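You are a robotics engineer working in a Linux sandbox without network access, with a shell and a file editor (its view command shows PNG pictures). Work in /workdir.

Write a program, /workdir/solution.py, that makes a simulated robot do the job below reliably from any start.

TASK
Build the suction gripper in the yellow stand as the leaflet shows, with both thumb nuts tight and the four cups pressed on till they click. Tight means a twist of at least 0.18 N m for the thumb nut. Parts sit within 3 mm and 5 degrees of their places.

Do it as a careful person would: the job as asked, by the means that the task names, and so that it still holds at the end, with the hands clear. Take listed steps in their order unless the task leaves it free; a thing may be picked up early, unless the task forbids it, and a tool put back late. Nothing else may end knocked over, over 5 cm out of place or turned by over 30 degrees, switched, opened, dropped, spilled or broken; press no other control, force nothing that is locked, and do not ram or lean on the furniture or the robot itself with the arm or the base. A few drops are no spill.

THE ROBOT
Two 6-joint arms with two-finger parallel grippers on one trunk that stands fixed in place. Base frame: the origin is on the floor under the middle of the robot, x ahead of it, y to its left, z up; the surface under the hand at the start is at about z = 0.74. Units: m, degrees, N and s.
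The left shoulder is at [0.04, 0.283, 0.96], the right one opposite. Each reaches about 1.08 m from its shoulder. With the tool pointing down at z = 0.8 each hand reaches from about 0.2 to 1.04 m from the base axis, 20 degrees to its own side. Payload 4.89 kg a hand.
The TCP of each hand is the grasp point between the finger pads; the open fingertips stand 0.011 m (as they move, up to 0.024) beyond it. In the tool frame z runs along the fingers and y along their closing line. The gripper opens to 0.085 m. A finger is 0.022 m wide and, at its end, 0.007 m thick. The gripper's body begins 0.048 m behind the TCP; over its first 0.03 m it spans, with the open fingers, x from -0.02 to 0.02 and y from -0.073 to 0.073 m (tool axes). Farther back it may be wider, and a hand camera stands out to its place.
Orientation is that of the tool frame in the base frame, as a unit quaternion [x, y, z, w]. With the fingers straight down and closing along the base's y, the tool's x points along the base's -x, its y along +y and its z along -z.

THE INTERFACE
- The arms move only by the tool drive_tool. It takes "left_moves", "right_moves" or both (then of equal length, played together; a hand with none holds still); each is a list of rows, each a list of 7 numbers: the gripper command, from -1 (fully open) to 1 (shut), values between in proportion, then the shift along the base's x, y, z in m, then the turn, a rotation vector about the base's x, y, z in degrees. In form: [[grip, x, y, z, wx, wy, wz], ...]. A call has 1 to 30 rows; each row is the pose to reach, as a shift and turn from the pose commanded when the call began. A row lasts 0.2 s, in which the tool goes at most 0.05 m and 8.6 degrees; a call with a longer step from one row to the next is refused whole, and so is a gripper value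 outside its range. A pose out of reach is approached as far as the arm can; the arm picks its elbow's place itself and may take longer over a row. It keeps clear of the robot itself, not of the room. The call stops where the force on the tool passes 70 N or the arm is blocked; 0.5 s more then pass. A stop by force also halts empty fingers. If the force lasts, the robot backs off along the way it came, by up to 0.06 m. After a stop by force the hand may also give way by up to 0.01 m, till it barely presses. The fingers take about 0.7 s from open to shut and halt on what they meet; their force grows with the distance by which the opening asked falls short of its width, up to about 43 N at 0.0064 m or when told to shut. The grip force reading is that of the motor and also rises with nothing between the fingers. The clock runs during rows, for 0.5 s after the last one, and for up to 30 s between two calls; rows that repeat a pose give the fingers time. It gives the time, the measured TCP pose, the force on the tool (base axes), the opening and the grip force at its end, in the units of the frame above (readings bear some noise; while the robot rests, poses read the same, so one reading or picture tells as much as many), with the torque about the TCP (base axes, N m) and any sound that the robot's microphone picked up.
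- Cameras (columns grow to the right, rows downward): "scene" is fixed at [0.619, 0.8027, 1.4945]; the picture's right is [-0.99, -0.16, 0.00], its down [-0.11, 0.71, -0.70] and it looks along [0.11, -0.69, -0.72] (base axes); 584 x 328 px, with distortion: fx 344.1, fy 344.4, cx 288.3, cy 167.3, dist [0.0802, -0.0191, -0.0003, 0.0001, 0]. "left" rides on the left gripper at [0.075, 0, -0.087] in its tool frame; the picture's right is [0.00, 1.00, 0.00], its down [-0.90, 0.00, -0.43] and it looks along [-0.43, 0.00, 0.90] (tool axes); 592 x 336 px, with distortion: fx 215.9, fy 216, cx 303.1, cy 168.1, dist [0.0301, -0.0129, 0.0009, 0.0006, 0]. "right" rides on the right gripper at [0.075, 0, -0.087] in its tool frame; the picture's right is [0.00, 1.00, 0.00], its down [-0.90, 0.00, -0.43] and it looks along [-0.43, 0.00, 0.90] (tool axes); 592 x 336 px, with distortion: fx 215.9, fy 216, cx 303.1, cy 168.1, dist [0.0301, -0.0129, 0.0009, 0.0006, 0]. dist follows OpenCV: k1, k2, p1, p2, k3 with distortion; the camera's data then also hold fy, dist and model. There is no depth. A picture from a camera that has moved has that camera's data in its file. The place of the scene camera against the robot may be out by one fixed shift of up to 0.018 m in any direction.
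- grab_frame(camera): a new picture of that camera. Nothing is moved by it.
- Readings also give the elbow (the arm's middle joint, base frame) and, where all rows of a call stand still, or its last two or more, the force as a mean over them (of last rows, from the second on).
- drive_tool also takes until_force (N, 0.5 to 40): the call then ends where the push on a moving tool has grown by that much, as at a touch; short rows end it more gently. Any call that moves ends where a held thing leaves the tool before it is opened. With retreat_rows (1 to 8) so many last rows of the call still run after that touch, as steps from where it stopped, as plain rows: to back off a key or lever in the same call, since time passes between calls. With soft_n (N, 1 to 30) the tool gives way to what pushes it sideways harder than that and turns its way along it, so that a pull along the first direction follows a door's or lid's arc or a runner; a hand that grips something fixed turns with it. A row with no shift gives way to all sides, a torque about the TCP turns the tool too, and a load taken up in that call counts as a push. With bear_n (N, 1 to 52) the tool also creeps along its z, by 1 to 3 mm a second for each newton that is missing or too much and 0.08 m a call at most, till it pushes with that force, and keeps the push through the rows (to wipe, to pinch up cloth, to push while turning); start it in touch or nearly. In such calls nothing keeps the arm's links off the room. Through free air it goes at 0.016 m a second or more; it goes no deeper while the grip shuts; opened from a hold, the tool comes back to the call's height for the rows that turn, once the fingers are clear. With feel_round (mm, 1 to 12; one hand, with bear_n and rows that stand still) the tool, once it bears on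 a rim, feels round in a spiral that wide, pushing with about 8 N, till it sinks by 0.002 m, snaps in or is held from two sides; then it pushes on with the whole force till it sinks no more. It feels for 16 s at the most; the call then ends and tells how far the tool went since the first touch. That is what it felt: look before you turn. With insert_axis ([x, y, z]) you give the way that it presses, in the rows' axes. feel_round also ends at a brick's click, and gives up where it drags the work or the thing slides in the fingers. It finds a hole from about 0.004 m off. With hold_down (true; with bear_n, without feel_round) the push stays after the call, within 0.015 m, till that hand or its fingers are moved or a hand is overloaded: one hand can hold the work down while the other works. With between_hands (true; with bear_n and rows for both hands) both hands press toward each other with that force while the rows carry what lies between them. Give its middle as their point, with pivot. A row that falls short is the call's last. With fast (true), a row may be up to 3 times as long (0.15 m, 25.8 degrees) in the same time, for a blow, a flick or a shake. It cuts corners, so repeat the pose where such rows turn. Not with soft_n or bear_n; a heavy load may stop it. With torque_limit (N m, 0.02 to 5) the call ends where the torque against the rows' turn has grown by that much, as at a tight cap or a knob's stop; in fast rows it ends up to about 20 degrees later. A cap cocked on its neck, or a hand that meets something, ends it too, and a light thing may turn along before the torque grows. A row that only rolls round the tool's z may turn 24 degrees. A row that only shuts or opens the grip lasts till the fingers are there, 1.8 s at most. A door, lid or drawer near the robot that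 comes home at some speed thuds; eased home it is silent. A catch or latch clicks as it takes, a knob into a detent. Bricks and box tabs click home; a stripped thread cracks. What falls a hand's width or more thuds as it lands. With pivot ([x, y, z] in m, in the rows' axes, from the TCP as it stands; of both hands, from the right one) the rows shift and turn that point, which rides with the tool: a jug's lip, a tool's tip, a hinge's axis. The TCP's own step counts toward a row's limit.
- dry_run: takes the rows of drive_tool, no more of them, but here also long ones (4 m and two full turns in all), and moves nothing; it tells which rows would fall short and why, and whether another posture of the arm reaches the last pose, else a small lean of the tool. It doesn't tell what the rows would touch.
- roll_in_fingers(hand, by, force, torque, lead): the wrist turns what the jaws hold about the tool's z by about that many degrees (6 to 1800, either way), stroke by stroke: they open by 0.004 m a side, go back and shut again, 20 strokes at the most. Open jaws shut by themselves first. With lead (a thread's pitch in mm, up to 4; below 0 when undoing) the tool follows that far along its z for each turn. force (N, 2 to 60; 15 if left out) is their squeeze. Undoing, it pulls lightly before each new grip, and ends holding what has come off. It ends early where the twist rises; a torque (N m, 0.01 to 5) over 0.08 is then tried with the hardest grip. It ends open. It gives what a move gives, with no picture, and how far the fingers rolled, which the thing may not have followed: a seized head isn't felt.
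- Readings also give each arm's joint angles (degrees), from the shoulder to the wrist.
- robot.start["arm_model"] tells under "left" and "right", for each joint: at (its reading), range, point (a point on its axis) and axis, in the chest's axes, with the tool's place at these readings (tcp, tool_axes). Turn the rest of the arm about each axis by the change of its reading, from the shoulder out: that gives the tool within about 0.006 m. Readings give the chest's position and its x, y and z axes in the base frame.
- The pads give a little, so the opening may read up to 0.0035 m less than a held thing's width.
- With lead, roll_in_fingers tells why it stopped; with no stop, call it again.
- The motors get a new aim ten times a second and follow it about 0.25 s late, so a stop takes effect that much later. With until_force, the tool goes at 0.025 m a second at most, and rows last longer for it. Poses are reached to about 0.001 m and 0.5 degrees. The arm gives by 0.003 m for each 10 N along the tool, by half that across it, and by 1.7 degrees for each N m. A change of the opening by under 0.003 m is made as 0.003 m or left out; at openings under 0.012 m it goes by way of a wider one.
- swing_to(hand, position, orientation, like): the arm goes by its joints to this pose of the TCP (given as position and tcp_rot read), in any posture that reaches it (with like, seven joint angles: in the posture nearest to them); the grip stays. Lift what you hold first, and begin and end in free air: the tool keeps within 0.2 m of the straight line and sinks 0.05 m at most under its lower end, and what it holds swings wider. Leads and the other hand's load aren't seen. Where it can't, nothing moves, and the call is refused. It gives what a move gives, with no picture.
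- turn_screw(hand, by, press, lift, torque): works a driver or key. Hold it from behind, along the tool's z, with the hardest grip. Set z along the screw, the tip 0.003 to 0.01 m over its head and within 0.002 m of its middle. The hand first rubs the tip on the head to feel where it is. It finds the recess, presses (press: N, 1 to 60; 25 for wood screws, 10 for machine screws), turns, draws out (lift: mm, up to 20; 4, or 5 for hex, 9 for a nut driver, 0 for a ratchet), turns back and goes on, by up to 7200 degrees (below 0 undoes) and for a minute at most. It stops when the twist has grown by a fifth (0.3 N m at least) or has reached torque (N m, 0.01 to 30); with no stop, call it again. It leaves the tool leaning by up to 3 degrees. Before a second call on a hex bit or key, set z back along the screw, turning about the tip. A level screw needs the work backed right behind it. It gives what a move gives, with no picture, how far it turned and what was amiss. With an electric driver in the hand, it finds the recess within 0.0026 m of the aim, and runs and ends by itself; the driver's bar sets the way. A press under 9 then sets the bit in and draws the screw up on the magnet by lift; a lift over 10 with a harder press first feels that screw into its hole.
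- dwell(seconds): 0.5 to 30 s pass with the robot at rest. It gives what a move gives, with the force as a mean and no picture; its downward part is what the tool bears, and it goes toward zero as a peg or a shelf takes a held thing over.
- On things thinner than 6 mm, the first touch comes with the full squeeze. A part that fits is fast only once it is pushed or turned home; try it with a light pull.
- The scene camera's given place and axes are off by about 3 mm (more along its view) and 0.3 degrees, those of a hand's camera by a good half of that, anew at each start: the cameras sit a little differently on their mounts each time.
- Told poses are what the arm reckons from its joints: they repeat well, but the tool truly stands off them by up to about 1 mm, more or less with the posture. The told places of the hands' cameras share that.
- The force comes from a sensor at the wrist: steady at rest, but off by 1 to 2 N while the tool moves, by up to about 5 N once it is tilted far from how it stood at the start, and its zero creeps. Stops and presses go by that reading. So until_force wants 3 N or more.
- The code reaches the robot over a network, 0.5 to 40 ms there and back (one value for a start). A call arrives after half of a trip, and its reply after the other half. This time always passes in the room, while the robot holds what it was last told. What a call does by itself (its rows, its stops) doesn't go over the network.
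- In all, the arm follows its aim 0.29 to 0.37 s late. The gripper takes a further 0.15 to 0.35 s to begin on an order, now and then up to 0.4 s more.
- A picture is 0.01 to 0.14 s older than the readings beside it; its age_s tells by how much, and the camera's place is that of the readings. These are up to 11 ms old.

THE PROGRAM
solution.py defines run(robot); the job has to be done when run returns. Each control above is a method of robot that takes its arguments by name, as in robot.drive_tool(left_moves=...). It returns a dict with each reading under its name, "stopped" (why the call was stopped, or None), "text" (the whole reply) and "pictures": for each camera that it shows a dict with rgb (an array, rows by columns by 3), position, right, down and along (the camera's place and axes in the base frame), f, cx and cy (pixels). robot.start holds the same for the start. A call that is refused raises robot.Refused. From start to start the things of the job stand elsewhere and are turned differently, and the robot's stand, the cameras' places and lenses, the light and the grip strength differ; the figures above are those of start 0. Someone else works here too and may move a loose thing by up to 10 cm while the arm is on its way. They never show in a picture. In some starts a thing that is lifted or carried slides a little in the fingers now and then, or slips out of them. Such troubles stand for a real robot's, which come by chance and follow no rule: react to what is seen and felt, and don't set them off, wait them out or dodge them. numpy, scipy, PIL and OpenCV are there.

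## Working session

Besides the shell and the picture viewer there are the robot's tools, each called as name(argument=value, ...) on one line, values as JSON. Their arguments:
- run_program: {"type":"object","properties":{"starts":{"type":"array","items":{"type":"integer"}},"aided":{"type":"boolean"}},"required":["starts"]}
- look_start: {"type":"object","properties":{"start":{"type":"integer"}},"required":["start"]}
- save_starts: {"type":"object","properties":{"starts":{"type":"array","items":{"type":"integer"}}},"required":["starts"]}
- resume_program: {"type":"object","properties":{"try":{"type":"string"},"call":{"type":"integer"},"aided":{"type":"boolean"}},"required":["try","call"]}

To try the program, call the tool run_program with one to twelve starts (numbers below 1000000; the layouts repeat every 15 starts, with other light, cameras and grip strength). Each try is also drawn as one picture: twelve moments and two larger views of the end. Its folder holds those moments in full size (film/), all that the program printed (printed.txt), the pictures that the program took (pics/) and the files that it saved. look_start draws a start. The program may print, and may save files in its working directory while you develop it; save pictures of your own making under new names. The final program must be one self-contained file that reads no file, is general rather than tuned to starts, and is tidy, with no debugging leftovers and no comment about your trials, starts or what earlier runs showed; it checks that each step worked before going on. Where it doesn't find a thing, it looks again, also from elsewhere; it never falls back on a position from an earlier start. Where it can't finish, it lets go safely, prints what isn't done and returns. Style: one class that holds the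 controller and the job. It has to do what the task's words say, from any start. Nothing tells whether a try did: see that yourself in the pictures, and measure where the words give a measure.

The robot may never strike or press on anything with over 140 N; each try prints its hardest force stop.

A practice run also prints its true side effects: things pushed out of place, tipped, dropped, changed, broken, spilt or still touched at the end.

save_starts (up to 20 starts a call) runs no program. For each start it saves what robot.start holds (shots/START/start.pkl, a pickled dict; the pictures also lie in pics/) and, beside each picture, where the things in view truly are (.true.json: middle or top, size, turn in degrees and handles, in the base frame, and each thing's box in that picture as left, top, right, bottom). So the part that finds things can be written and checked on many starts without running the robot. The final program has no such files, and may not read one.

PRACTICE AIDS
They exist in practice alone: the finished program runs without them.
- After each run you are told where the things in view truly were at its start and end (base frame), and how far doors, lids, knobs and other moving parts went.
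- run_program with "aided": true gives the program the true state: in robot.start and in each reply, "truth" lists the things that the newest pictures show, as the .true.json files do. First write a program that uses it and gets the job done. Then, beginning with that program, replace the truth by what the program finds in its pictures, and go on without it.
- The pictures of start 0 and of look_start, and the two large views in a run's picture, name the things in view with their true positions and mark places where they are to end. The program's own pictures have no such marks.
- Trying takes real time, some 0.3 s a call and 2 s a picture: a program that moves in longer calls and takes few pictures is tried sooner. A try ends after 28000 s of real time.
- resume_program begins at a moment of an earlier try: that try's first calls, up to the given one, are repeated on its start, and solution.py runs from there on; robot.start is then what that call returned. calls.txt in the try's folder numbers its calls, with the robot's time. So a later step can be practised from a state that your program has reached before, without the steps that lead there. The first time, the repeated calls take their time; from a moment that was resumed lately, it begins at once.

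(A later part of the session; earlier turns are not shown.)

```bash
cd /workdir && cat src/p2_vision.py
```

```text
# ---------------------------------------------------------------- pictures

# Bounds on redness, blueness and brightness as balance() gives them; all three are zero on the table.
COLOURS = {
    "table": ((-0.08, 0.08), (-0.07, 0.07), (-1.0, 0.5)),
    "blue": ((-9, -0.03), (0.19, 9), (-9, 0.5)),
    "green": ((-9, -0.3), (-9, -0.3), (-1.5, 9)),
    "red": ((0.61, 9), (-0.85, -0.3), (-1.5, 9)),
    "yellow": ((0.0, 0.47), (-9, -0.75), (-1.6, 9)),
    "bronze": ((0.35, 0.68), (-1.8, -0.47), (-1.4, 0.05)),
    "cream": ((0.07, 0.31), (-0.58, -0.25), (-0.7, 9)),
    "white": ((0.065, 0.28), (-0.24, -0.04), (-0.55, 9)),
    "steel": ((0.065, 0.38), (-0.6, -0.04), (-0.9, 9)),
    "dark": ((-0.1, 0.47), (-0.35, 0.15), (-9, -0.85)),
    "dull": ((0.08, 0.92), (-0.5, 0.05), (-9, -0.45)),
}
CAMERA_AXES = np.array([(0, 1, 0), (-0.9028, 0, -0.43), (-0.43, 0, 0.9028)])
CAMERA_PLACE = MM * np.array([75, 0, -87])


def make_view(picture, tcp, width, mount):
    """A picture freed of its distortion, taken from the mount's place in the tool frame, with the fingers masked."""
    matrix = np.array([[picture["f"], 0, picture["cx"]], [0, picture.get("fy", picture["f"]), picture["cy"]], [0, 0, 1]])
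    size = picture["rgb"].shape[1::-1]
    maps = cv2.initUndistortRectifyMap(matrix, np.array(picture.get("dist", [0] * 5), float), None, matrix, size, cv2.CV_32FC1)
    rgb = cv2.remap(np.float32(picture["rgb"]), *maps, cv2.INTER_CUBIC, borderMode=cv2.BORDER_REPLICATE)
    u, _, vt = np.linalg.svd(np.array([picture["right"], picture["down"], picture["along"]], float))
    axes, tool = u @ vt, pose(tcp)
    tool[:3, :3] = axes.T @ CAMERA_AXES
    view = Record(rgb=np.maximum(cv2.GaussianBlur(rgb, (0, 0), 0.6), 0) + 2, axes=axes, matrix=matrix, tool=tool,
                  place=apply(tool, mount), maps={}, logs=None)
    view.frame = (maps[0] > 2) & (maps[0] < size[0] - 3) & (maps[1] > 2) & (maps[1] < size[1] - 3)
    view.open = view.frame & ~silhouette(view, finger_solids(width), tool, 2)
    return view


def project(view, points):
    local = (np.asarray(points) - view.place) @ view.axes.T
    return (local / np.maximum(local[..., 2:], 0.005)) @ view.matrix[:2].T


def sample(image, pixels):
    """The image's values at these pixels; zero outside it."""
    flat = np.float32(np.clip(pixels, -9, 9999)).reshape(-1, 2)
    padded = np.resize(flat, (-(-len(flat) // 1024), 1024, 2)) if len(flat) else np.zeros((1, 1024, 2), np.float32)
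    values = cv2.remap(np.asarray(image, np.float32), padded, None, cv2.INTER_LINEAR)
    return values.reshape((-1,) + image.shape[2:])[:len(flat)].reshape(pixels.shape[:-1] + image.shape[2:])


def silhouette(view, solids, frame, margin=0):
    mask = np.zeros(view.rgb.shape[:2], np.uint8)
    for solid in solids:
        pixels = np.clip(project(view, apply(frame, solid)), -3e4, 3e4)
        cv2.fillConvexPoly(mask, cv2.convexHull(np.int32(np.round(pixels * 8))), 1, shift=3)
    return grown(mask, margin)


def grown(mask, margin):
    kernel = cv2.getStructuringElement(cv2.MORPH_ELLIPSE, (2 * abs(margin) + 1,) * 2)
    return (cv2.dilate if margin > 0 else cv2.erode)(np.uint8(mask), kernel) > 0


def table_colour(views):
    """The commonest colour that these views show on the table's plane in front of the robot."""
    spots = np.array([(x, y, TABLE) for x in np.arange(0.64, 1.02, 0.006) for y in np.arange(-0.2, 0.5, 0.006)])
    seen = np.vstack([sample(v.rgb, project(v, spots))[sample(v.open, project(v, spots)) > 0.9] for v in views])
    tints = np.log(seen[:, ::2] / seen[:, 1:2])
    tint = np.median(tints, axis=0)
    return np.median(seen[np.linalg.norm(tints - tint, axis=1) < 0.08], axis=0)


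def balance(view, table):
    """Puts the view's colours in terms of the table's, whatever the light and the exposure."""
    rgb = view.rgb / np.float32(table)
    tints = np.log(rgb[..., ::2] / rgb[..., 1:2])
    bare = (np.abs(tints).max(axis=2) < 0.05) & view.open
    view.rgb = rgb / (np.percentile(rgb[bare, 1], 60) if bare.sum() > 2000 else 1.0)
    view.logs = np.dstack([tints[..., 0] + 0.15 * tints[..., 1], tints[..., 1], np.log(view.rgb[..., 1])])


def colour_map(view, *names):
    """How surely each pixel has one of these colours, from 0 to 1."""
    if names not in view.maps:
        bounds = [np.float32(COLOURS[name]) for name in names]
        softness = np.float32([0.06, 0.06, 0.2])
        depth = [(np.minimum(view.logs - b[:, 0], b[:, 1] - view.logs) / softness).min(axis=2) for b in bounds]
        view.maps[names] = np.clip(0.5 + np.max(depth, axis=0), 0, 1)
    return view.maps[names]


# ---------------------------------------------------------------- fitting a shape to its outline

def seen_as(kind, frame):
    """The shape as it shows in this pose.  One that has rolled over shows its underside too, and no holes;
    of the bar, though, only the faces that look upwards show, as the others mirror the table."""
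    if not rolled_over(frame):
        return kind
    if kind is not BAR:
        return changed(kind, colours=kind.all_colours, solids=kind.bodies, marks=kind.marks[:0])
    upward = (np.sign(kind.slab - kind.slab.mean(axis=0)) * frame[2, :3]).max(axis=1) > 0.5
    return changed(kind, colours=("steel", *kind.colours[1:]), solids=(kind.slab[upward], *kind.solids[1:]), marks=kind.marks[:0])


def remoteness(view, kind, frame):
    """How far each solid is from the camera along the shape's axis; the nearer ones hide the farther."""
    return np.abs(np.array([solid[:, 2].mean() for solid in kind.solids]) - apply(inverse(frame), view.place)[2])


def outline(view, kind, frame):
    """Points of the shape that make its outline in the view, with the way out and the length each stands for.
    A solid's edge also counts where it is seen against a solid of another colour."""
    hulls, found = [], []
    for number, solid in enumerate(kind.solids):
        corners = apply(frame, solid)
        pixels = project(view, corners)
        order = cv2.convexHull(np.float32(pixels), returnPoints=False).ravel()
        start, end = order, np.roll(order, -1)
        edge = pixels[end] - pixels[start]
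        length = np.maximum(np.linalg.norm(edge, axis=1), 1e-6)
        normal = edge[:, ::-1] * (1, -1) / length[:, None]
        hulls.append((normal, (normal * pixels[start]).sum(axis=1)))
        counts = np.clip(np.ceil(length / 2.5), 1, 60).astype(int)
        index = np.repeat(np.arange(len(order)), counts)
        part = (np.arange(len(index)) - (np.cumsum(counts) - counts)[index] + 0.5) / counts[index]
        points = corners[start[index]] + part[:, None] * (corners[end] - corners[start])[index]
        found.append(np.c_[points, normal[index], np.minimum(length / counts, 4)[index], np.full(len(index), number)])
    found = np.vstack(found)
    pixels = project(view, found[:, :3])
    within = np.array([(pixels @ normal.T - offset).max(axis=1) < -0.15 for normal, offset in hulls])
    gaps, colours = remoteness(view, kind, frame), np.array(kind.colours)
    hides = (gaps[:, None] < gaps) | (colours[:, None] == colours)
    return found[~np.any(within & hides[:, found[:, 6].astype(int)], axis=0), :6]


def marked_edges(view, kind, frame):
    """The rims of the shape's holes, in the form of outline()."""
    points, across = apply(frame, kind.marks[:, :3]), kind.marks[:, 3:] @ frame[:3, :3].T
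    along = project(view, points + MM * np.cross(frame[:3, 2], across)) - project(view, points)
    normal = along[:, ::-1] * (1, -1) / np.maximum(np.linalg.norm(along, axis=1, keepdims=True), 1e-9)
    return np.c_[points, normal, np.full(len(points), 2.0)]


def edge_offsets(view, kind, edges, reach, by_colour):
    """How far out along its normal each edge point finds the picture's edge, and how clearly."""
    steps = np.arange(-reach - 2, reach + 2.1, 0.5)
    lines = project(view, edges[:, :3])[:, None] + steps[:, None] * edges[:, None, 3:5]
    if by_colour:
        inside = np.array([sample(colour_map(view, *names), lines) for names in (sorted(set(kind.colours)), [kind.colours[kind.key]])])
        strength = (inside[..., :-8] + inside[..., 2:-6] - inside[..., 6:-2] - inside[..., 8:]).max(axis=0) / 2
    else:
        rgb = sample(view.rgb, lines)
        bright = rgb.mean(axis=2, keepdims=True)
        look = np.dstack([rgb / (bright + 0.15), bright * (1.2 if "dark" in kind.colours or "white" in kind.colours else 0.3)])
        strength = np.linalg.norm(look[:, 5:-3] - look[:, 3:-5], axis=2) * 4
    free = sample(view.open, lines) > 0.9
    strength = strength * (free[:, :-8] & free[:, 8:])
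    best = np.argmax(strength * (1 - 0.3 * np.abs(steps[4:-4]) / reach), axis=1)
    inner = np.clip(best, 1, strength.shape[1] - 2)
    before, peak, after = (strength[np.arange(len(best)), inner + k] for k in (-1, 0, 1))
    offset = steps[4:-4][inner] + 0.25 * np.clip((before - after) / np.minimum(before - 2 * peak + after, -1e-6), -2, 2)
    return offset, np.clip((peak - 0.1) / 0.4, 0, 1) * (best == inner) * (np.minimum(before, after) > 0)


def freedom(shift=(0, 0, 0), turn=(0, 0, 0), axes=np.eye(3)):
    """The ways in which a fit may move a pose: their expected sizes in mm and degrees along these axes."""
    ways = np.zeros((6, 6))
    ways[:3, :3], ways[3:, 3:] = axes * np.multiply(shift, MM), axes * np.radians(turn)
    return ways[:, np.any(ways, axis=0)]


def fit(views, kind, start, ways, reaches=(8, 5, 3)):
    """Moves the pose until the shape's outline lies on the pictures' edges: first by colour, then by contrast."""
    kind, centre = seen_as(kind, start), middle(kind, start)
    amounts, frame = np.zeros(ways.shape[1] + 2), start
    for reach, by_colour in [(r, True) for r in reaches] + [(2.5, False), (2, False), (1.5, False)]:
        rows, offsets, weights = [], [], []
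        for view in views:
            edges = outline(view, kind, frame)
            rims = marked_edges(view, kind, frame)[:0 if by_colour else None]
            swelling = np.repeat(np.diag([1.0 if by_colour else 0.25, 0.5]), [len(edges), len(rims)], axis=0)
            edges = np.vstack([edges, rims])
            offset, clarity = edge_offsets(view, kind, edges, reach, by_colour)
            local = (edges[:, :3] - view.place) @ view.axes.T
            depth = np.maximum(local[:, 2:], 0.02)
            pull = np.c_[edges[:, 3:5], -(edges[:, 3:5] * local[:, :2]).sum(axis=1, keepdims=True) / depth]
            pull = pull @ view.axes * view.matrix[0, 0] / depth
            arms = edges[:, :3] - middle(kind, frame)
            rows.append(np.c_[np.c_[pull, np.cross(arms, pull)] @ ways, swelling])
            offsets.append(offset)
            weights.append(clarity * edges[:, 5])
        rows, offsets, weights = np.vstack(rows), np.concatenate(offsets), np.concatenate(weights)
        amounts[-2:] = 0
        step, noise = np.zeros_like(amounts), (3.0 if by_colour else 1.0)
        for spread in np.geomspace(reach, reach / 4, 4):
            trust = weights / (1 + ((offsets - rows @ step) / spread) ** 2) ** 2 / noise ** 2
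            step = np.linalg.solve(rows.T @ (rows * trust[:, None]) + np.eye(len(step)), rows.T @ (trust * offsets) - amounts)
        amounts += step
        twist = ways @ amounts[:-2]
        frame = pose(centre + twist[:3], np.degrees(twist[3:])) @ shifted(start, -centre)
    return frame


def likeness(views, kind, frame):
    """How well the views bear out this pose, from 0 to 1: its colours inside, others outside, an edge between."""
    kind, scores, weights = seen_as(kind, frame), [], []
    for view in views:
        if kind.round and sample(view.frame, project(view, middle(kind, frame)[None]))[0] < 0.5:
            continue
        whole = np.zeros_like(view.open)
        inside = np.zeros(whole.shape, np.float32)
        for number in np.argsort(-remoteness(view, kind, frame)):
            mask = silhouette(view, [kind.solids[number]], frame)
            inside[mask] = colour_map(view, kind.colours[number])[mask]
            whole |= mask
        core, fringe = grown(whole, -1) & view.open, grown(whole, 4) & ~grown(whole, 1) & view.open
        if core.sum() < 12 or (whole & view.open).sum() < (0.5 if kind.round else 0.2) * whole.sum():
            continue
        edges = outline(view, kind, frame)
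        offset, clarity = edge_offsets(view, kind, edges, 2, False)
        shown = edges[:, 5] * (sample(view.open, project(view, edges[:, :3])) > 0.9)
        sharp = (np.sqrt(clarity) * np.exp(-(offset / 1.2) ** 2)) @ shown / (shown.sum() + 1e-9)
        outside = colour_map(view, kind.colours[kind.key * kind.round])[fringe].mean() if fringe.any() else 1.0
        scores.append(inside[core].mean() * (1 - outside) * sharp)
        weights.append(np.sqrt(core.sum()))
    return np.average(scores, weights=weights) if scores else 0.0


def masked(view, things):
    """The view without what these things cover."""
    free = view.open.copy()
    for thing in things:
        free &= ~silhouette(view, thing.kind.solids, thing.frame, 2)
    return changed(view, open=free)


def true_mount(views, width):
    """Where the camera really sits in the tool frame, from how it sees the open pads' inner edges and tips."""
    y, z = width / MM / 2, tip_reach(width) / MM
    pad = np.vstack([box((-11, 11), (y, y + 7.3), (z - 37.5, z - 3.5)), box((-7.5, 7.5), (y, y + 7.3), [z])])
    pads = shape("pads", [("dark", pad), ("dark", pad * (1, -1, 1))])
    zones = [zone * (1, side, 1) for side in (1, -1)
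             for zone in (box((-16, 16), (y - 6, y), (-22, z + 5)), box((6, 16), (y, y + 6), (z - 1, z + 5)))]
    first = views[0]
    edges = outline(first, pads, first.tool)
    edges = edges[sample(silhouette(first, zones, first.tool, 1), project(first, edges[:, :3])) > 0.5]
    brightest = np.clip(np.max([view.rgb.mean(axis=2) for view in views], axis=0), 0.4, 0.9)
    shifts = MM * np.mgrid[-10:11, -8:9, -12:13].reshape(3, -1).T
    pixels = project(first, edges[:, :3] + (shifts @ first.tool[:3, :3].T)[:, None])
    contrast = sum(np.sign(gap) * sample(brightest, pixels + gap * edges[:, 3:5]) for gap in (-3, -1, 1, 3))
    errors = []
    for view in views:
        frame = view.tool @ pose(shifts[np.argmax(contrast.mean(axis=1))])
        inner = changed(view, open=silhouette(view, zones, frame, 4))
        errors.append((inverse(view.tool) @ fit([inner], pads, frame, freedom((3, 3, 3)), ()))[:3, 3])
    return CAMERA_PLACE - np.median(errors, axis=0)


# ---------------------------------------------------------------- finding things

CELL = 2.5 * MM
WORK_AREA = ((0.56, 1.16), (-0.56, 0.80))
TUMBLES = [(0, 20, 0), (25, 0, 0), (60, 0, 0), (90, 0, 0), (135, 0, 0), (170, 0, 0)]


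def grid_of(area):
    return np.stack(np.meshgrid(*[np.arange(*span, CELL) for span in area], indexing="ij"), axis=-1)


CELLS = grid_of(WORK_AREA)


def cell_of(points):
    """The index of the cell under each point."""
    index = np.int32((np.asarray(points)[..., :2] - CELLS[0, 0]) / CELL + 0.5)
    return np.clip(index[..., 0], 0, CELLS.shape[0] - 1), np.clip(index[..., 1], 0, CELLS.shape[1] - 1)


def evidence(views, colour, cells, z):
    """The share of the views that show this colour at each cell of a level plane."""
    points = np.dstack([cells, np.broadcast_to(z, cells.shape[:2])])
    total, weight = 0.0, 1.0
    for view in views:
        pixels = project(view, points)
        trust = sample(view.open, pixels) / ((points - view.place) ** 2).sum(axis=2)
        total, weight = total + trust * sample(colour_map(view, colour), pixels), weight + trust
    return np.float32(total / weight)


def table_top(views):
    """The cells of the table, with the things that stand free on it."""
    bare = grown(grown(evidence(views, "table", CELLS, TABLE) > 0.25, -1), 1)
    _, labels, stats, _ = cv2.connectedComponentsWithStats(np.uint8(bare), connectivity=4)
    top = np.pad(labels == 1 + np.argmax(stats[1:, cv2.CC_STAT_AREA]), 20)
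    return binary_fill_holes(grown(grown(top, 16), -16))[20:-20, 20:-20]


def within(place, radius):
    return np.linalg.norm(CELLS - place[:2], axis=2) < radius


def candidates(views, kind, allowed, base, level):
    """Upright poses on the base heights at which the kind's telling colour, at this level over them, lies in
    the right pattern; best first."""
    solids = kind.solids[1:5] if kind is BAR else [kind.solids[kind.key]]
    base = np.broadcast_to(base, allowed.shape)
    shown = evidence(views, kind.colours[kind.key], CELLS, base + level)
    half = int(np.linalg.norm(kind.size) / CELL) + 6
    yaws = [0] if kind.round else np.arange(0, 180, 4)
    fits = []
    for yaw in yaws:
        mask = np.zeros((2 * half + 1,) * 2, np.uint8)
        for solid in solids:
            corners = apply(pose(turn=(0, 0, yaw)), solid)[:, 1::-1] / CELL + half
            cv2.fillConvexPoly(mask, cv2.convexHull(np.int32(np.round(corners * 8))), 1, shift=3)
        core, fringe = grown(mask, -1), grown(mask, 5) & ~grown(mask, 1)
        fits.append(cv2.filter2D(shown, -1, np.float32(core / core.sum() - fringe / fringe.sum()), borderType=cv2.BORDER_CONSTANT))
    best, turned = np.max(fits, axis=0), np.argmax(fits, axis=0)
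    peaks = np.argwhere((best >= cv2.dilate(best, np.ones((7, 7)))) & (best > 0.12) & allowed)
    peaks = sorted(map(tuple, peaks), key=lambda peak: -best[peak])
    return [pose((*CELLS[peak], base[peak]), (0, 0, yaws[turned[peak]])) for peak in peaks]


def middle(kind, frame):
    return apply(frame, (0, 0, kind.height / 2))


def lowest(kind, frame):
    return apply(frame, np.vstack(kind.bodies))[:, 2].min()


def upright(frame):
    return lean(frame) < 8


def lying(frame):
    return 45 < lean(frame) < 135


def rolled_over(frame):
    return abs(frame[2, 1]) > frame[2, 2]


def flipped(kind, frame):
    """The pose of the shape turned end for end in the same place."""
    return frame @ pose((0, 0, kind.height), (180, 0, 0))


def is_new(kind, frame, taken):
    return all(np.linalg.norm(middle(kind, frame) - other) > 1.5 * kind.size[1] for other in taken)


def attitudes(kind, frame):
    """The ways in which a part may stand or lie with its key solid where it is in this upright pose."""
    key = kind.solids[kind.key].mean(axis=0)
    if not kind.round:
        turns = [(0, 0, 0)] + [side * np.array(turn) for side in (1, -1) for turn in TUMBLES]
        return [frame @ pose(key * UP, turn) @ pose(-key * UP) for turn in turns]
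    turns = [pose(), pose(turn=(180, 0, 0))]
    turns += [pose(turn=(0, 0, yaw)) @ pose(turn=(0, 84 if kind is CUP else 90, 0)) for yaw in range(0, 360, 30)]
    return [shifted(turn, frame[:3, 3] - (*apply(turn, key)[:2], lowest(kind, turn))) for turn in turns]


def resting_ways(kind, frame, shift, rise=0, rocking=0):
    """How a fit may move a part that rests on something: along it, round the upright, and a little up or down."""
    spin = 15 * lying(frame) if kind.round else 5
    return freedom((shift, shift, rise), (rocking, rocking, spin))


def first_fit(views, kind, frame, fallen):
    """The fit from a rough pose.  A long part that has fallen may lean on something at any height."""
    if kind.round:
        return fit(views, kind, frame, resting_ways(kind, frame, 10, 3), (6, 4, 3))
    if not fallen:
        return fit(views, kind, frame, resting_ways(kind, frame, 10, 3), (10, 6, 4, 3))
    for reaches in ((20, 14, 10, 6), (8, 5, 3)):
        frame = fit(views, kind, frame, resting_ways(kind, frame, 15, 20, 15), reaches)
    return frame


def sightings(views, kind, allowed, floors, taken, fallen, hints=()):
    """(likeness, pose) of the kind's best fits on the floors or from the hinted poses, apart from the taken places,
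    the likeliest first."""
    key = kind.solids[kind.key]
    if kind.round:
        tries = [(kind, floors, key[:, 2].mean())] + [(kind, floors, key[:, 0].max())] * fallen
    else:
        heights = (0, 0.025, 0.05, 0.075) if fallen else [REST.height * (kind is GASKET)]
        tries = [(kind, TABLE + height, key[:, 2].max()) for height in heights]
        tries += [(changed(kind, key=0), TABLE, kind.height)] * (fallen and kind is BAR)
    groups = [[hint] for hint in hints]
    for pattern, base, level in tries:
        peaks = [start for start in candidates(views, pattern, allowed, base, level) if is_new(kind, start, taken)]
        groups += [attitudes(kind, start) if fallen else [start] for start in peaks[:(4 if fallen else 8) if kind.round else 2]]
    found = []
    for starts in groups:
        spine = middle(kind, starts[0]) + np.outer((-1, 0, 1), starts[0][:3, 0]) * (kind.size[0] - kind.size[1])
        showing = [view for view in views if sample(view.open, project(view, spine)).max() > 0.5]
        showing = sorted(showing, key=lambda view: np.linalg.norm(view.place - spine[1]))[:3] if showing and (kind.round or fallen) else views
        frames = [first_fit(showing, kind, start, fallen) for start in starts]
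        scores = [likeness(showing, kind, frame) * np.interp(lowest(kind, frame) - TABLE, (-18 * MM, -3 * MM), (0, 1)) for frame in frames]
        found.append((max(scores), grounded(kind, frames[np.argmax(scores)], floors)))
    return sorted(found, key=lambda pair: -pair[0])


def grounded(kind, frame, floors):
    """The pose set exactly on the table or on the floor under it, if it is nearly there."""
    if kind is SILENCER and lean(frame) > 135 or kind is GASKET and lean(frame) > 90:
        frame = flipped(kind, frame)
    if not kind.round and lean(frame) < 4 and abs(frame[2, 0]) < 0.026:
        frame = pose(frame[:3, 3], (0, 0, heading(frame)))
    for floor in (floors[cell_of(middle(kind, frame))], TABLE):
        if TABLE - 0.01 < lowest(kind, frame) < floor + 3 * MM and (floor == TABLE or lowest(kind, frame) > floor - 3 * MM):
            return raised(frame, floor - lowest(kind, frame))
    return frame
```

```bash
cd /workdir && cat src/p3_planning.py; cat src/dev.py
```

```text
# ---------------------------------------------------------------- room for the arm

REACH = 0.809
HOVER = 45 * MM
DICE = np.random.default_rng(0)


def arm_posture(hand, tool):
    """For this pose: how far the arm stretches, its last joint's angle, the way it points, and its wrist joints."""
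    shoulder = np.array([0.06, 0.42 * SIDE[hand], 0.96])
    wrist = tool[:3, 3] - 0.242 * tool[:3, 2]
    x, y, _ = wrist - shoulder
    bearing = np.arctan2(y, x) + SIDE[hand] * np.arcsin(0.134 / np.hypot(x, y))
    ahead, across = np.array([np.cos(bearing), np.sin(bearing), 0]), np.array([-np.sin(bearing), np.cos(bearing), 0])
    link = UP * (tool[:3, 2] @ ahead) - ahead * tool[2, 2]
    link /= np.linalg.norm(link)
    joints = [wrist, wrist - 0.1 * link, wrist - 0.1 * link + 0.134 * SIDE[hand] * across]
    return Record(stretch=np.linalg.norm(joints[2] - shoulder), ahead=ahead, joints=np.array(joints),
                  roll=np.degrees(np.arctan2(-tool[:3, 1] @ link, -tool[:3, 0] @ link)))


def filled(solids, spacing=5 * MM):
    """Points along the edges and diagonals of convex solids, about this far apart."""
    points = []
    for solid in solids:
        first, second = np.triu_indices(len(solid), 1)
        for share in np.linspace(0, 1, int(np.ptp(solid, axis=0).max() / spacing) + 2):
            points.append(solid[first] + share * (solid[second] - solid[first]))
    points = np.vstack([*solids, *points])
    return points[np.unique(np.round(points / spacing), axis=0, return_index=True)[1]]


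@lru_cache(maxsize=None)
def hand_points(width):
    """The hand at this opening as points in the tool frame, and the spare room that each should have."""
    fingers = finger_solids(width)
    bulk = [box((64, 96), (-18, 18), (-117, -82)), box((30, 64), (-15, 15), (-117, -97)), box((-55, -30), (-30, 30), (-140, -90))]
    groups = [filled(fingers[:2] + fingers[5:7]), filled(fingers[2:5] + fingers[7:], 10 * MM),
              np.vstack([filled(bulk, 10 * MM)] + [ring(40, z) for z in range(-95, -240, -15)])]
    return np.vstack(groups), np.repeat([0, 4 * MM, 8 * MM], [len(group) for group in groups])


def height_map(things, ground=None):
    """The top of whatever stands on each cell."""
    heights = np.full(CELLS.shape[:2], TABLE, np.float32)
    solids = [apply(thing.frame, solid) for thing in things for solid in thing.kind.bodies]
    for corners in sorted(solids, key=lambda corners: corners[:, 2].max()):
        spots = (corners[:, 1::-1] - CELLS[0, 0, ::-1]) / CELL
        cv2.fillConvexPoly(heights, cv2.convexHull(np.int32(np.round(spots * 8))), float(corners[:, 2].max()), shift=3)
    return heights if ground is None else np.maximum(heights, ground)


def distance_from(mask):
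    return cv2.distanceTransform(np.uint8(~mask), cv2.DIST_L2, 5) * CELL


def surroundings(views, things, stand):
    """Guessed heights of whatever else is on the table: the broader it is, the taller.  That suits the leaflet,
    which leans back behind the stand; other big things may overhang their fronts and get a wide berth."""
    for view in views:
        view.maps[("table",)] = np.maximum(colour_map(view, "table"), view.open & ~grown(masked(view, things).open, -2))
    bare = evidence(views, "table", CELLS, TABLE) > 0.4
    other = np.maximum.accumulate(grown(bare & table_top(views), -3), axis=0) & ~bare
    _, labels = cv2.connectedComponents(np.uint8(grown(grown(grown(other, 3), -8), 5)))
    big = sorted(set(labels[-1]) | set(labels[:, 0]) | set(labels[:, -1]), key=lambda label: distance_from(labels == label)[cell_of(stand[:3, 3])])
    big = [label for label in big if label]
    for label in big[:1]:
        other |= cv2.fillConvexPoly(np.uint8(other), cv2.convexHull(cv2.findNonZero(np.uint8(labels == label))), 1) > 0
    heights = np.minimum(3 * distance_from(~other), 0.3)
    for label in big[1:]:
        heights[distance_from((labels == label) | np.roll(labels == label, -14, axis=0) & (CELLS[..., 0] < 1)) < 38 * MM] = 0.3
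    return TABLE + heights


def room_in(heights):
    """At each level over the table, each cell's distance from what reaches that level."""
    return np.array([distance_from(heights > TABLE + level * CELL + MM / 2) for level in range(50)]) - CELL / 2


def clearance(room, points, spare):
    """The least sideways gap that these points keep beyond their spare room; below zero if they touch."""
    levels = (points[:, 2] - spare - TABLE) / CELL
    if levels.min() < 0:
        return -1.0
    return (room[(np.minimum(levels, len(room) - 1).astype(int), *cell_of(points))] - spare).min()


def rating(hand, tool, width, room):
    """How well a pose suits the arm and the room round it; None if it can't be taken from straight above."""
    arm = arm_posture(hand, tool)
    stretch = arm_posture(hand, raised(tool, HOVER)).stretch
    if stretch > REACH or abs(arm.roll) > 165:
        return None
    points, spare = hand_points(width)
    gap = min(clearance(room, apply(tool, points), spare), clearance(room, arm.joints, 0.06))
    if gap < MM:
        return None
    return 10 * np.sqrt(min(gap / (12 * MM), 1)) - abs(arm.roll) / 150 - max(stretch - 0.79, 0) * 60


# ---------------------------------------------------------------- paths

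def state_of(hand, tool):
    """A tool pose as (x, y, z, yaw, tilt, bank), with yaw wound as the arm's last joint is."""
    yaw = np.degrees(np.arctan2(-tool[1, 0], -tool[0, 0]))
    tilt, bank = np.degrees([np.arcsin(-tool[2, 0]), np.arctan2(tool[2, 1], -tool[2, 2])])
    roll = arm_posture(hand, tool).roll
    return np.array([*tool[:3, 3], roll + wrapped(yaw - roll), tilt, bank])


def pose_of(state):
    return tool_pose(state[:3], *state[3:])


def between(first, second, pace):
    """The states after the first, up to the second, in steps that one row can take."""
    change = second - first
    count = max(np.linalg.norm(change[:3]) / pace, np.linalg.norm(change[3:]) / 7.5, 1)
    return np.linspace(first, second, int(np.ceil(count)) + 1)[1:]


def route(hand, start, goal, points, heights, pace):
    """States that lift these points of the tool frame, take them over everything on the way and lower them."""
    first, last = state_of(hand, start), state_of(hand, goal)
    states = np.vstack([first, between(first, last, pace)])
    heights = cv2.dilate(heights, cv2.getStructuringElement(cv2.MORPH_ELLIPSE, (13, 13)))
    for _ in range(3):
        needed = []
        for state in states:
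            arm = arm_posture(hand, pose_of(state))
            state[:3] -= arm.ahead * max(arm.stretch - REACH - 2 * MM, 0)
            placed = np.vstack([apply(pose_of(state), points), arm.joints - 0.05 * UP])
            needed.append(state[2] + (heights[cell_of(placed)] - placed[:, 2]).max() + 20 * MM)
        needed = np.maximum(maximum_filter1d(needed, 3), states[:, 2])
        states[:, 2] = np.minimum(np.maximum.accumulate(needed), np.maximum.accumulate(needed[::-1])[::-1])
    lifted, lowered = (np.r_[end[:2], min(end[2] + HOVER, over[2]), end[3:]] for end, over in ((first, states[0]), (last, states[-1])))
    corners = [first, lifted, *states, lowered, last]
    return np.vstack([last] if np.allclose(corners, last) else
                     [between(a, b, pace) for a, b in zip(corners, corners[1:]) if not np.allclose(a, b)])


def viewpoint(hand, place, yaw, distance):
    """The tool pose whose camera sees the place at a slant from about this far."""
    for tilt in range(20, 40, 5):
        tool = tool_pose((0, 0, 0), yaw, tilt)
        tool = shifted(tool, place - apply(tool, CAMERA_PLACE + distance * np.array([-0.35, 0, 0.94])))
        arm = arm_posture(hand, tool)
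        if arm.stretch < REACH:
            break
    return shifted(tool, -arm.ahead * max(arm.stretch - REACH, 0))


# ---------------------------------------------------------------- grips

def grip_pose(grip, tilt, floor, depth):
    """The tool in the frame of a handle: the pads' lowest corner at floor, the other past the axis (by depth, if given)."""
    sine, cosine = np.sin(np.radians(abs(tilt))), abs(np.cos(np.radians(tilt)))
    past = depth or MM * (22 * cosine - 11 * (1 - abs(tilt) / 45))
    tip = (np.sign(tilt) * (past - 11 * MM * cosine), 0, floor + 11 * MM * sine)
    return tool_pose(tip, 0, tilt) @ pose((0, 0, -tip_reach(grip.width - grip.squeeze / 3)))


def grip_frames(kind, frame, grip):
    """The handle's frames, one for each spin that leaves a part of this kind looking the same; None has no such spin."""
    if kind and kind.round and lying(frame):
        spins = np.degrees(np.arctan2(frame[2, 1], frame[2, 0])) + np.array([0, 180])
    else:
        spins = range(0, 360, 360 if not kind else 15 if kind.round else 180)
    return [frame @ pose(turn=(0, 0, spin)) @ grip.stance for spin in spins]


def best_move(kind, frame, goals, grips, tilts, room):
    """The best way to take the part from this pose to one of the (pose, cost) goals in a single grip, or None.
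    grips are (handle, floor, depth) as grip_pose takes them."""
    best = None
    for grip, floor, depth in grips:
        starts = grip_frames(kind, frame, grip)
        ends = [(end, cost) for goal, cost in goals for end in grip_frames(kind, goal, grip)]
        for hand, tilt in ((hand, tilt) for tilt in sorted(tilts, key=abs) for hand in SIDE):
            price = grip.price + min(abs(tilt), abs(abs(tilt) - 90)) / 8 + (3 if depth else 0)
            if best and best.score > 20 - price:
                continue
            held = grip_pose(grip, tilt, floor, depth)
            picks = [(rating(hand, start @ held, grip.opening, room), start @ held) for start in starts]
            picks = [(score, state_of(hand, pick)[3], pick) for score, pick in picks if score is not None]
            for end, cost in ends if picks else ():
                score = rating(hand, raised(end @ held, 3 * MM), grip.release, room)
                if score is None:
                    continue
                last_yaw = state_of(hand, end @ held)[3]
                total, pick = max(((score + other - abs(yaw - last_yaw) / 150 - price - cost, pick)
                                   for other, yaw, pick in picks), key=lambda pair: pair[0])
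                if not best or total > best.score:
                    best = Record(score=total, hand=hand, grip=grip, pick=pick, put=end @ held, held=inverse(pick) @ frame,
                                  final=False, rough=False, drags=False)
    return best


def graspable(kind, frame, grips, tilts, room):
    """Whether a hand has ample room for one of these grips on the part in this pose."""
    return any((rating(hand, start @ grip_pose(grip, tilt, floor, depth), grip.opening, room) or 0) > 4
               for grip, floor, depth in grips for start in grip_frames(kind, frame, grip) for tilt in tilts for hand in SIDE)


def standing_grips(kind, frame, depths=(None,)):
    return [(grip, max(grip.floor, TABLE - frame[2, 3]), depth) for grip in kind.handles for depth in depths]


def free_spots(kind, frame, heights, top, next_place, hands):
    """Places on the table with room for the part, where one of these hands can take it from above, as goals."""
    free = distance_from((heights > TABLE + MM) | ~grown(top, -8))
    spots = CELLS[::4, ::4].reshape(-1, 2)
    reach = np.min([np.hypot(spots[:, 0] - 0.06, spots[:, 1] - 0.42 * SIDE[hand]) for hand in hands], axis=0)
    way = np.linalg.norm(spots - frame[:2, 3], axis=1) + np.linalg.norm(spots - next_place[:2, 3], axis=1)
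    goals = []
    for yaw in [0] if kind.round else heading(frame) + np.arange(-45, 46, 15):
        spine = apply(pose(turn=(0, 0, yaw)), np.linspace(-1, 1, 9)[:, None] * (kind.size[0] - kind.size[1], 0, 0))
        gap = free[cell_of(spots[:, None] + spine[:, :2])].min(axis=1) - kind.size[1]
        cost = np.where((reach < 0.89) & (gap > 12 * MM), 8 * way + 150 * np.maximum(45 * MM - gap, 0), np.inf)
        for _ in range(8 if kind.round else 3):
            choice = np.argmin(cost)
            if np.isfinite(cost[choice]):
                goals.append((pose((*spots[choice], TABLE), (0, 0, yaw)), cost[choice]))
            cost[np.linalg.norm(spots - spots[choice], axis=1) < 0.09] = np.inf
    goals.sort(key=lambda pair: pair[1])
    return [(goal, cost - goals[0][1]) for goal, cost in goals]


def turning_grip(kind, from_foot):
    """The grip on a round part that lets the fingers both stand it on one end and lay it down."""
    key = kind.solids[kind.key]
    height = kind.height - key[:, 2].mean() if from_foot else key[:, 2].mean()
    return kind.handles[0], max(height - 14 * MM, 1.5 * MM), key[:, 0].max() - 1.5 * MM


def righting_move(kind, frame, spots, room):
    """The move that stands a fallen round part on one of the spots, else one that lays it there so that the next can."""
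    grip, slanted, crosswise = turning_grip(kind, False), range(-60, 61, 5), [*range(-130, -60, 10), *range(70, 131, 10)]
    move = lying(frame) and best_move(kind, frame, spots, [grip], slanted, room)
    if move:
        return move
    goals = [(goal, cost) for spot, cost in spots for goal in attitudes(kind, spot)[2:] if graspable(kind, goal, [grip], (-45, 45), room)]
    if lying(frame):
        return best_move(kind, frame, goals, [grip], crosswise, room)
    goals = [(flipped(kind, goal), cost) for goal, cost in goals]
    move = best_move(kind, flipped(kind, frame), goals, [turning_grip(kind, True)], slanted, room)
    return move and changed(move, held=flipped(kind, move.held))


def rough_move(frame, blocks, goals, tilts, room):
    """The best move that takes the part as one of these plain blocks, each a pose with its handles,
    and leaves it to settle as it will.  The prices vary a little, so that a grip that has failed isn't just repeated."""
    moves, extras = [], DICE.uniform(0, 5, len(blocks[0][1]))
    for block, grips in [(block @ pose(turn=(0, 0, spin)), grips) for block, grips in blocks for spin in (0, 180)]:
        ends = [(goal @ inverse(frame) @ block, cost) for goal, cost in goals]
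        grips = [(changed(grip, price=grip.price + extra), grip.floor, None) for grip, extra in zip(grips, extras)]
        move = best_move(None, block, ends, grips, tilts, room)
        if move:
            moves.append(changed(move, held=move.held @ inverse(block) @ frame, rough=True))
    return max(moves, key=lambda move: move.score, default=None)


def rescue_move(kind, frame, spots, room):
    """Any grip from above that gets a round part out into the open as it lies."""
    foot = pose((*middle(kind, frame)[:2], lowest(kind, frame)))
    least, blocks = (kind.handles[0].width - kind.handles[0].squeeze) / MM, []
    for yaw in range(0, 180, 15):
        block = foot @ pose(turn=(0, 0, yaw))
        _, half, top = np.abs(apply(inverse(block) @ frame, np.vstack(kind.solids))).max(axis=0) / MM
        askew = abs(np.sin(2 * np.arccos(np.clip(frame[:3, 2] @ block[:3, 1], -1, 1))))
        blocks.append((block, [handle(2 * half, share * top, 2 * half - 0.6 * least, x, play=play,
                                      price=10 * share + abs(x) / 4 + 5 * askew + (14 - play) / 4)
                               for share in (0.15, 0.4, 0.65) for x in (0, -5, 5, -9, 9) for play in (14, 6)]))
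    goals = [(spot @ pose(turn=(0, 0, yaw)) @ inverse(foot) @ frame, cost) for spot, cost in spots[:4] for yaw in range(0, 360, 90)]
    return rough_move(frame, blocks, goals, range(-70, 71, 10), room)


def tumbling_move(kind, frame, spots, room):
    """Takes a long part that has rolled over by its upper edge, else by its back, and leans it on the table so that it
    drops onto its foot, or at least off its back.  Fingers that come in askew roll it square as they shut."""
    side, (_, half, thickness) = np.sign(frame[2, 1]), kind.solids[0].max(axis=0)
    centre = pose(thickness / 2 * UP)
    by_edge, by_back = (90, thickness, 2 * half, 34 if kind is HOUSING else 50), (180, 2 * half, thickness, 150)
    for (turn, width, tall, slope), askew in product((by_edge, by_back), (0, -15, 15, -30, 30)):
        square = frame @ centre @ pose(turn=(askew, 0, 0)) @ inverse(centre)
        square = raised(square, lowest(kind, frame) - lowest(kind, square))
        block = square @ centre @ pose(turn=(-side * turn, 0, 0)) @ pose(-tall / 2 * UP)
        play = 14 + tall / MM * abs(np.sin(np.radians(askew)))
        grips = [handle(width / MM, tall / MM - depth, x=x / MM, play=play, price=8 - depth / 3)
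                 for depth in (24, 16, 10) for x in {grip.stance[0, 3] for grip in kind.handles}]
        leaning = pose(turn=(side * slope, 0, 0))
        goals = [(spot @ pose(turn=(0, 0, yaw)) @ raised(leaning, -lowest(kind, leaning)), cost) for spot, cost in spots for yaw in (0, 180)]
        move = block[2, 2] > 0.5 and rough_move(square, [(block, grips)], goals, range(-30, 31, 10), room)
        if move:
            return changed(move, held=inverse(move.pick) @ frame)
    return None


def dragging_move(kind, frame, top, room):
    """Drags a long part, taken wherever the fingers get at it, straight to where it can be grasped properly."""
    points, goals, blocks = apply(raised(frame, 2 * MM), filled(kind.bodies, 10 * MM)), [], []
    levels = np.clip((points[:, 2] - TABLE) / CELL, 0, len(room) - 1).astype(int)
    for way in ring(15, 0, count=18):
        touching = np.sum(room[(levels, *cell_of(points))] < 0)
        for count in range(1, 9):
            cells = cell_of(points + count * way)
            if np.sum(room[(levels, *cells)] < 0) > touching or not top[cells].all():
                break
            level = pose((*(middle(kind, frame) + count * way)[:2], TABLE), (0, 0, heading(frame)))
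            if count > 1 and room[0][cells].min() > 0 and graspable(kind, level, standing_grips(kind, level), (0, -20, 20), room):
                goals.append((shifted(frame, count * way), count / 2 - 100 * min(room[0][cells].min(), 0.03)))
    for x, bank in product(np.linspace(-1, 1, 11) * (kind.size[0] - 9 * MM), (0, -15, 15)):
        section = apply(frame, kind.slab * (0, 1, 1) + (x, 0, 0))
        block = pose(section.mean(axis=0), (0, 0, heading(frame))) @ pose(turn=(bank, 0, 0))
        width, height = np.ptp(section @ block[:3, 1:3], axis=0)
        block = block @ pose(-height / 2 * UP)
        height = height if rolled_over(frame) else np.ptp(kind.slab[:, 2]) * frame[2, 2]
        grips = [handle(width / MM, share * height / MM, kind.handles[0].squeeze / MM, play=play, price=5 * share + (14 - play + abs(bank)) / 4)
                 for share in (0, 0.3, 0.6) for play in (14, 6)]
        blocks.append((raised(block, max(TABLE - block[2, 3], 0)), grips))
    move = rough_move(frame, blocks, sorted(goals, key=lambda goal: goal[1])[:8], range(-40, 41, 10), room)
    return move and changed(move, drags=True)


def misses(part):
    """How often the part has been gone for where it still is."""
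    return sum(apart(frame, part.frame) < 10 * MM for frame in part.tried)


def gap_between(first, second):
    return cdist(*(apply(thing.frame, filled(thing.kind.bodies, 10 * MM)) for thing in (first, second))).min()


def plan_move(part, heights, top, seat, step=None):
    """The move that takes the part to its seat, else one that leaves it where and how a later move can, or None.
    A part that the fingers have missed twice is first taken roughly."""
    kind, frame, room, roughly = part.kind, part.frame, room_in(heights), misses(part) % 3 == 2
    standing = upright(frame) if kind.round else not rolled_over(frame)
    if standing and step and not roughly:
        move = best_move(kind, frame, [(seat, 0)], standing_grips(kind, frame), range(-step.tilt, step.tilt + 1, 10), room)
        if move:
            return changed(move, final=True)
    over_seat = tool_pose(seat[:3, 3] + (HOVER + kind.handles[0].floor + 27 * MM) * UP)
    hands = [hand for hand in SIDE if arm_posture(hand, over_seat).stretch < REACH] or list(SIDE)
    spots = free_spots(kind, frame, heights, top, seat, hands)
    if standing:
        grips = standing_grips(kind, pose(TABLE * UP), (None, 5 * MM) if kind.round else [None])
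        move = best_move(kind, frame, spots, grips, range(-45, 46, 5), room)
    else:
        move = (righting_move if kind.round else tumbling_move)(kind, frame, spots, room)
    if roughly or not move:
        return (rescue_move(kind, frame, spots, room) if kind.round else dragging_move(kind, frame, top, room)) or move
    return move


import pickle, time, traceback
def _fmt(x):
    if isinstance(x, (float, np.floating)): return '%.4g' % x if abs(x) >= 10 else '%.2f' % x
    if isinstance(x, np.ndarray): return '[' + ' '.join(('%.3f' if 0.7 < x.ravel()[-1] < 1.1 and 0.55 < x.ravel()[0] < 1.2 else '%.1f') % v for v in x.ravel()) + ']'
    if isinstance(x, (list, tuple)): return '(' + ' '.join(map(_fmt, x)) + ')'
    return str(x)
class Dev(GripperBuilder):
    quick = QUICK
    def __init__(self, robot):
        super().__init__(robot); self.log = open('log.txt', 'w'); self.n = 0; self.shots = []; self.pics = []
    def note(self, *a):
        self.log.write('%5.0f ' % self.reading['time_s'] + ' '.join(map(_fmt, a)) + '\n'); self.log.flush()
    def saw(self, hand, picture, view):
        self.pics.append(dict({k: v for k, v in picture.items() if k != 'rgb'}, png=cv2.imencode('.png', picture['rgb'])[1], hand=hand, p=self.reading[hand + '_position'], w=self.width(hand), t=self.reading['time_s'],
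                              things=[(t.kind.name, t.frame, any(t is b for b in self.built)) for t in self.things]))
        view.n = len(self.pics) - 1
    def brief(self, move):
        if not move: return None
        f = lambda s: '(%.3f %.3f %.3f %.0f %.0f_%.0f)' % tuple(s)
        return '%s %s %.1f %s>%s' % ('final' if move.final else 'drag' if move.drags else 'rough' if move.rough else 'stage', move.hand, move.score, f(state_of(move.hand, move.pick)), f(state_of(move.hand, move.put)))
    def shot(self, tag, view, kind, frame):
        e = np.vstack([outline(view, kind, frame), marked_edges(view, kind, frame)]); u = project(view, e[:, :3])
        self.shots.append(dict(tag=tag, n=view.n, kind=kind.name, frame=frame, u=np.float32(u[sample(view.open, u) > 0.5]), t=self.reading['time_s']))
    def travel(self, hand, goal, load=None):
        if not hasattr(self, 'rng'): self.rng = np.random.default_rng(int(abs(self.robot.start['pictures']['left']['rgb'].sum())))
        self.dropping = bool(load) and self.rng.random() < DROP.get(load.kind.name, DROP.get('all', 0)) * DROP.get("again", 0.0) ** getattr(load, 'drops', 0)
        self.load = load
        return super().travel(hand, goal, load)
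    def follow(self, hand, states, **options):
        if not (getattr(self, 'dropping', False) and len(states) > 5): return super().follow(hand, states, **options)
        self.dropping = False; self.load.drops = getattr(self.load, 'drops', 0) + 1
        k = int(self.rng.integers(3, min(len(states), 22))); here = self.tool(hand); w = self.opening[hand]
        frames = [pose_of(s) for s in states[:k + 2]]
        if not self.load.kind.round and self.rng.random() < DROP.get('tumble', 0):
            k = min(k, 5); s = states[k].copy(); s[2] += 0.02; s2 = s.copy(); s2[5] = self.rng.uniform(65, 85) * min((-1, 1), key=lambda q: arm_posture(hand, pose_of(np.r_[s[:5], 75 * q])).stretch)
            super().follow(hand, [*states[:k], *between(states[k - 1], s, 0.03), *between(s, s2, 0.03)]); self.note('TUMBLE', s2); self.bumps = 0
            here = self.tool(hand); frames = [here] * 3; k = 0
        rows = [[1 - 2 * (w + (0.02 if i >= k else 0)) / OPEN, *(f - here)[:3, 3].tolist(), *turn_between(here, f).tolist()] for i, f in enumerate(frames)]
        self.reading = self.robot.drive_tool(**{hand + '_moves': rows + rows[-1:] * 2})
        self.note('INDUCED row %d/%d' % (k, len(states)), self.tool(hand)[:3, 3]); self.jaws(hand, w)
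        return 'left the tool'
    def install(self, step, seat):
        if DROP.get('stop') == step.kind.name: raise Stuck('dev stop')
        super().install(step, seat)
    def dump(self):
        pickle.dump(dict(pics=self.pics, shots=self.shots, mount=self.mount, table=self.table_colour, top=self.top, ground=self.ground), open('dev.pkl', 'wb'))
def run(robot):
    b = Dev(robot)
    try: (TEST if 'TEST' in globals() else Dev.work)(b)
    except Exception: print(traceback.format_exc()[-700:]); b.note(traceback.format_exc())
    b.dump()
```

```bash
cd /workdir && grep -v found runs/035_start222/log.txt | cut -c1-210 | awk '$1>=200 && $1<=640'
```

```text
  202 FELT [-1.9 -1.5 4.4] (1.10 0.80 0.60) False : it sank and bears again, or is held from
  204 in hand 0.27 [0.0 0.0 0.8] [0.0 0.0 0.0]
  212 pressed [-0.3 0.3 5.1] (-0.40 1.00 0.80) False
  219 FELT [-2.6 1.2 5.2] (1.20 0.30 0.00) False : it sank and bears again, or is held from
  221 in hand 0.25 [0.0 0.0 0.7] [0.0 0.0 0.0]
  228 pressed [-0.6 0.9 27.3] (0.30 0.20 0.00) False
  231 FELT [0.0 0.6 5.2] (0.40 0.70 0.80) False : it sank and bears again, or is held from
  233 sits 0.84 [0.2 0.2 5.5]
  233 PLAN cartridge final left 19.0 (0.850 0.044 0.825 -90 0_-0)>(0.850 0.044 0.819 -90 0_0)
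  234 hover 0.63 [0.2 -0.0] 0.00
  239 grip 15.5 39.5 [-0.2 -0.2 0.1]
  239 held 0.21 [1.5 0.2 0.1]
  241 pressed [0.0 0.0 5.5] (0.30 0.40 0.40) False
  248 FELT [-2.4 0.4 5.4] (2.00 0.60 0.50) False : it sank and bears again, or is held from
  249 in hand 0.30 [0.0 0.0 0.5] [0.0 0.0 0.0]
  256 pressed [-0.1 0.4 28.3] (-0.20 0.60 0.40) False
  259 FELT [-0.1 0.9 5.8] (-0.20 0.40 1.00) False : it sank and bears again, or is held from
  261 in hand 0.24 [0.0 0.0 0.2] [0.0 0.0 0.0]
  267 pressed [0.1 0.5 27.8] (-0.10 0.60 0.80) False
  276 FELT [-2.4 1.2 6.1] (1.70 0.00 -0.10) False : it sank and bears again, or is held from
  278 sits 0.80 [-0.5 0.2 5.5]
  278 PLAN cartridge rough left 12.4 (0.850 0.044 0.823 -90 0_0)>(0.760 -0.020 0.789 -90 0_0)
  283 hover 0.65 [-0.1 0.3] 0.00
  288 grip 15.5 41.1 [0.0 0.7 0.1]
  288 held 0.26 [0.5 -0.1 0.1]
  295 put down [0.4 0.3 5.5]
  298 SEARCH cartridge [0.761 -0.019 0.740]
  317 spotted cartridge 0.88 [0.761 -0.021 0.759] 0.00
  317 PLAN cartridge final left 19.1 (0.761 -0.021 0.791 -90 0_0)>(0.850 0.044 0.819 -90 0_0)
  325 sight 0.55 [-0.5 0.2 0.0] [-0.1 -0.1 -0.1]
  327 hover 0.76 [-0.3 -1.3] 0.00
  331 grip 15.5 31.2 [0.6 -0.1 -0.3]
  331 held 0.47 [0.2 -0.0 -0.3]
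  334 in hand 0.20 [0.0 0.0 0.4] [0.0 0.0 0.0]
  343 pressed [0.2 -0.6 0.3] (-0.20 -0.10 0.70) True
  346 sits 0.76 [-0.1 -0.0 3.0]
  346 PLAN cartridge final right 16.0 (1.025 -0.360 0.794 0 20_0)>(0.850 -0.028 0.822 90 20_0)
  353 sight 0.62 [0.1 2.4 -0.1] [-0.2 0.0 -0.0]
  357 hover 0.86 [0.5 0.2] 0.00
  362 grip 15.9 30.7 [0.4 -0.2 -0.3]
  362 held 0.72 [-0.7 0.2 -0.1]
  367 in hand 0.58 [0.0 0.0 0.6] [0.0 0.0 0.0]
  372 pressed [0.5 -0.5 0.5] (0.80 0.40 0.60) True
  374 sits 0.74 [0.3 -0.1 -0.2]
  374 PLAN gasket final left 14.6 (0.832 0.298 0.774 -86 0_0)>(0.850 0.013 0.812 -90 0_0)
  382 sight 0.52 [-0.1 -1.5 0.3] [-0.3 0.0 0.1]
  384 hover 0.78 [-0.4 -0.7] 0.11
  390 grip 45.9 17.7 [0.5 -0.3 0.0]
  390 held 0.71 [0.1 0.1 0.0]
  393 in hand 0.66 [-0.1 0.0 0.6] [0.3 -0.0 0.0]
  400 pressed [0.3 0.2 34.1] (0.60 0.00 0.50) False
  406 FELT [-0.0 -2.6 0.7] (0.40 0.00 1.70) True : it sank and bears again, or is held from
  409 sits 0.53 [-0.4 -1.0 1.0]
  409 PLAN cup bar final left 18.7 (0.695 0.202 0.766 -77 0_0)>(0.850 0.011 0.822 -90 0_0)
  410 sight 0.60 [-0.3 -0.9 0.2] [-0.3 -0.0 -0.0]
  413 hover 0.55 [-0.1 -0.8] 0.05
  418 grip 45.9 43.5 [-0.2 0.6 -0.5]
  418 held 0.47 [-0.6 -0.1 -0.5]
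  422 in hand 0.48 [0.0 0.0 -0.4] [-0.3 0.0 0.1]
  430 pressed [-0.0 0.1 -0.5] (0.50 1.60 -1.50) True
  433 sits 0.58 [-0.3 0.4 -0.5]
  433 PLAN thumb nut final left 19.8 (0.807 0.427 0.781 0 0_0)>(0.849 0.078 0.855 -0 0_0)
  436 sight 0.53 [0.4 0.3 -0.2] [0.1 0.2 -0.1]
  439 hover 0.71 [0.2 -0.1] 0.00
  444 grip 25.5 34.9 [-0.1 0.0 -0.1]
  444 held 0.36 [0.4 0.1 -0.1]
  448 in hand 0.69 [0.0 0.0 -0.3] [0.0 0.0 0.0]
  456 pressed [-0.2 -0.2 5.7] (0.00 0.20 1.20) True
  479 sits 0.81 [0.1 -0.5 4.7]
  479 PLAN thumb nut final right 19.9 (0.737 0.037 0.781 15 0_0)>(0.849 -0.058 0.855 15 0_0)
  486 sight 0.52 [0.6 1.2 0.0] [0.1 0.1 0.0]
  488 hover 0.91 [0.2 0.2] 0.00
  494 grip 25.9 38.8 [-0.0 0.1 0.2]
  494 held 0.41 [-0.5 -0.1 0.2]
  497 INDUCED row 9/10 [0.850 -0.057 0.889]
  498 LOST thumb nut 18.9 False
  501 sits 0.00 [-0.1 -0.0 -2.3]
  508 sits 0.00 [0.3 0.1 10.1]
  508 SEARCH thumb nut [0.850 -0.057 0.740]
  526 spotted thumb nut 0.38 [0.850 0.078 0.848] 180
  526 PLAN thumb nut stage left 9.3 (0.846 0.092 0.858 -75 60_-0)>(0.750 0.073 0.768 -90 -30_-0)
  532 hover 0.25 [0.3 -1.1] 0.00
  532 SEARCH thumb nut [0.850 0.078 0.740]
  547 spotted thumb nut 0.37 [0.850 0.078 0.849] 180
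  547 PLAN thumb nut stage left 9.3 (0.846 0.092 0.858 -75 60_-0)>(0.750 0.073 0.768 -90 -30_-0)
  554 hover 0.26 [-0.4 0.3] 0.00
  558 grip 25.5 34.1 [-0.1 0.1 -0.5]
  558 held 0.08 [-0.5 0.1 -0.3]
  560 STOPPED  8 (left hand): the held thing left the tool; the commanded pose is now the  [0.798 0.083 0.887] (0.30 -0.50 1.30)
  560 LOST thumb nut 18.1 False
  563 SEARCH thumb nut [0.798 0.078 0.740]
  594 spotted thumb nut 0.66 [0.847 0.088 0.846] 0.00
  594 PLAN thumb nut stage left 19.9 (0.847 0.088 0.873 -15 0_0)>(0.750 -0.010 0.781 -15 0_0)
  598 hover 0.80 [-0.1 0.1] 0.00
  603 grip 25.9 38.3 [-0.3 0.5 0.1]
  603 held 0.50 [0.1 -0.0 0.1]
  605 STOPPED  7 (left hand): the held thing left the tool; the commanded pose is now the  [0.772 0.011 0.842] (0.30 -0.10 0.60)
  605 LOST thumb nut 19.2 False
  608 SEARCH thumb nut [0.772 0.012 0.740]
```

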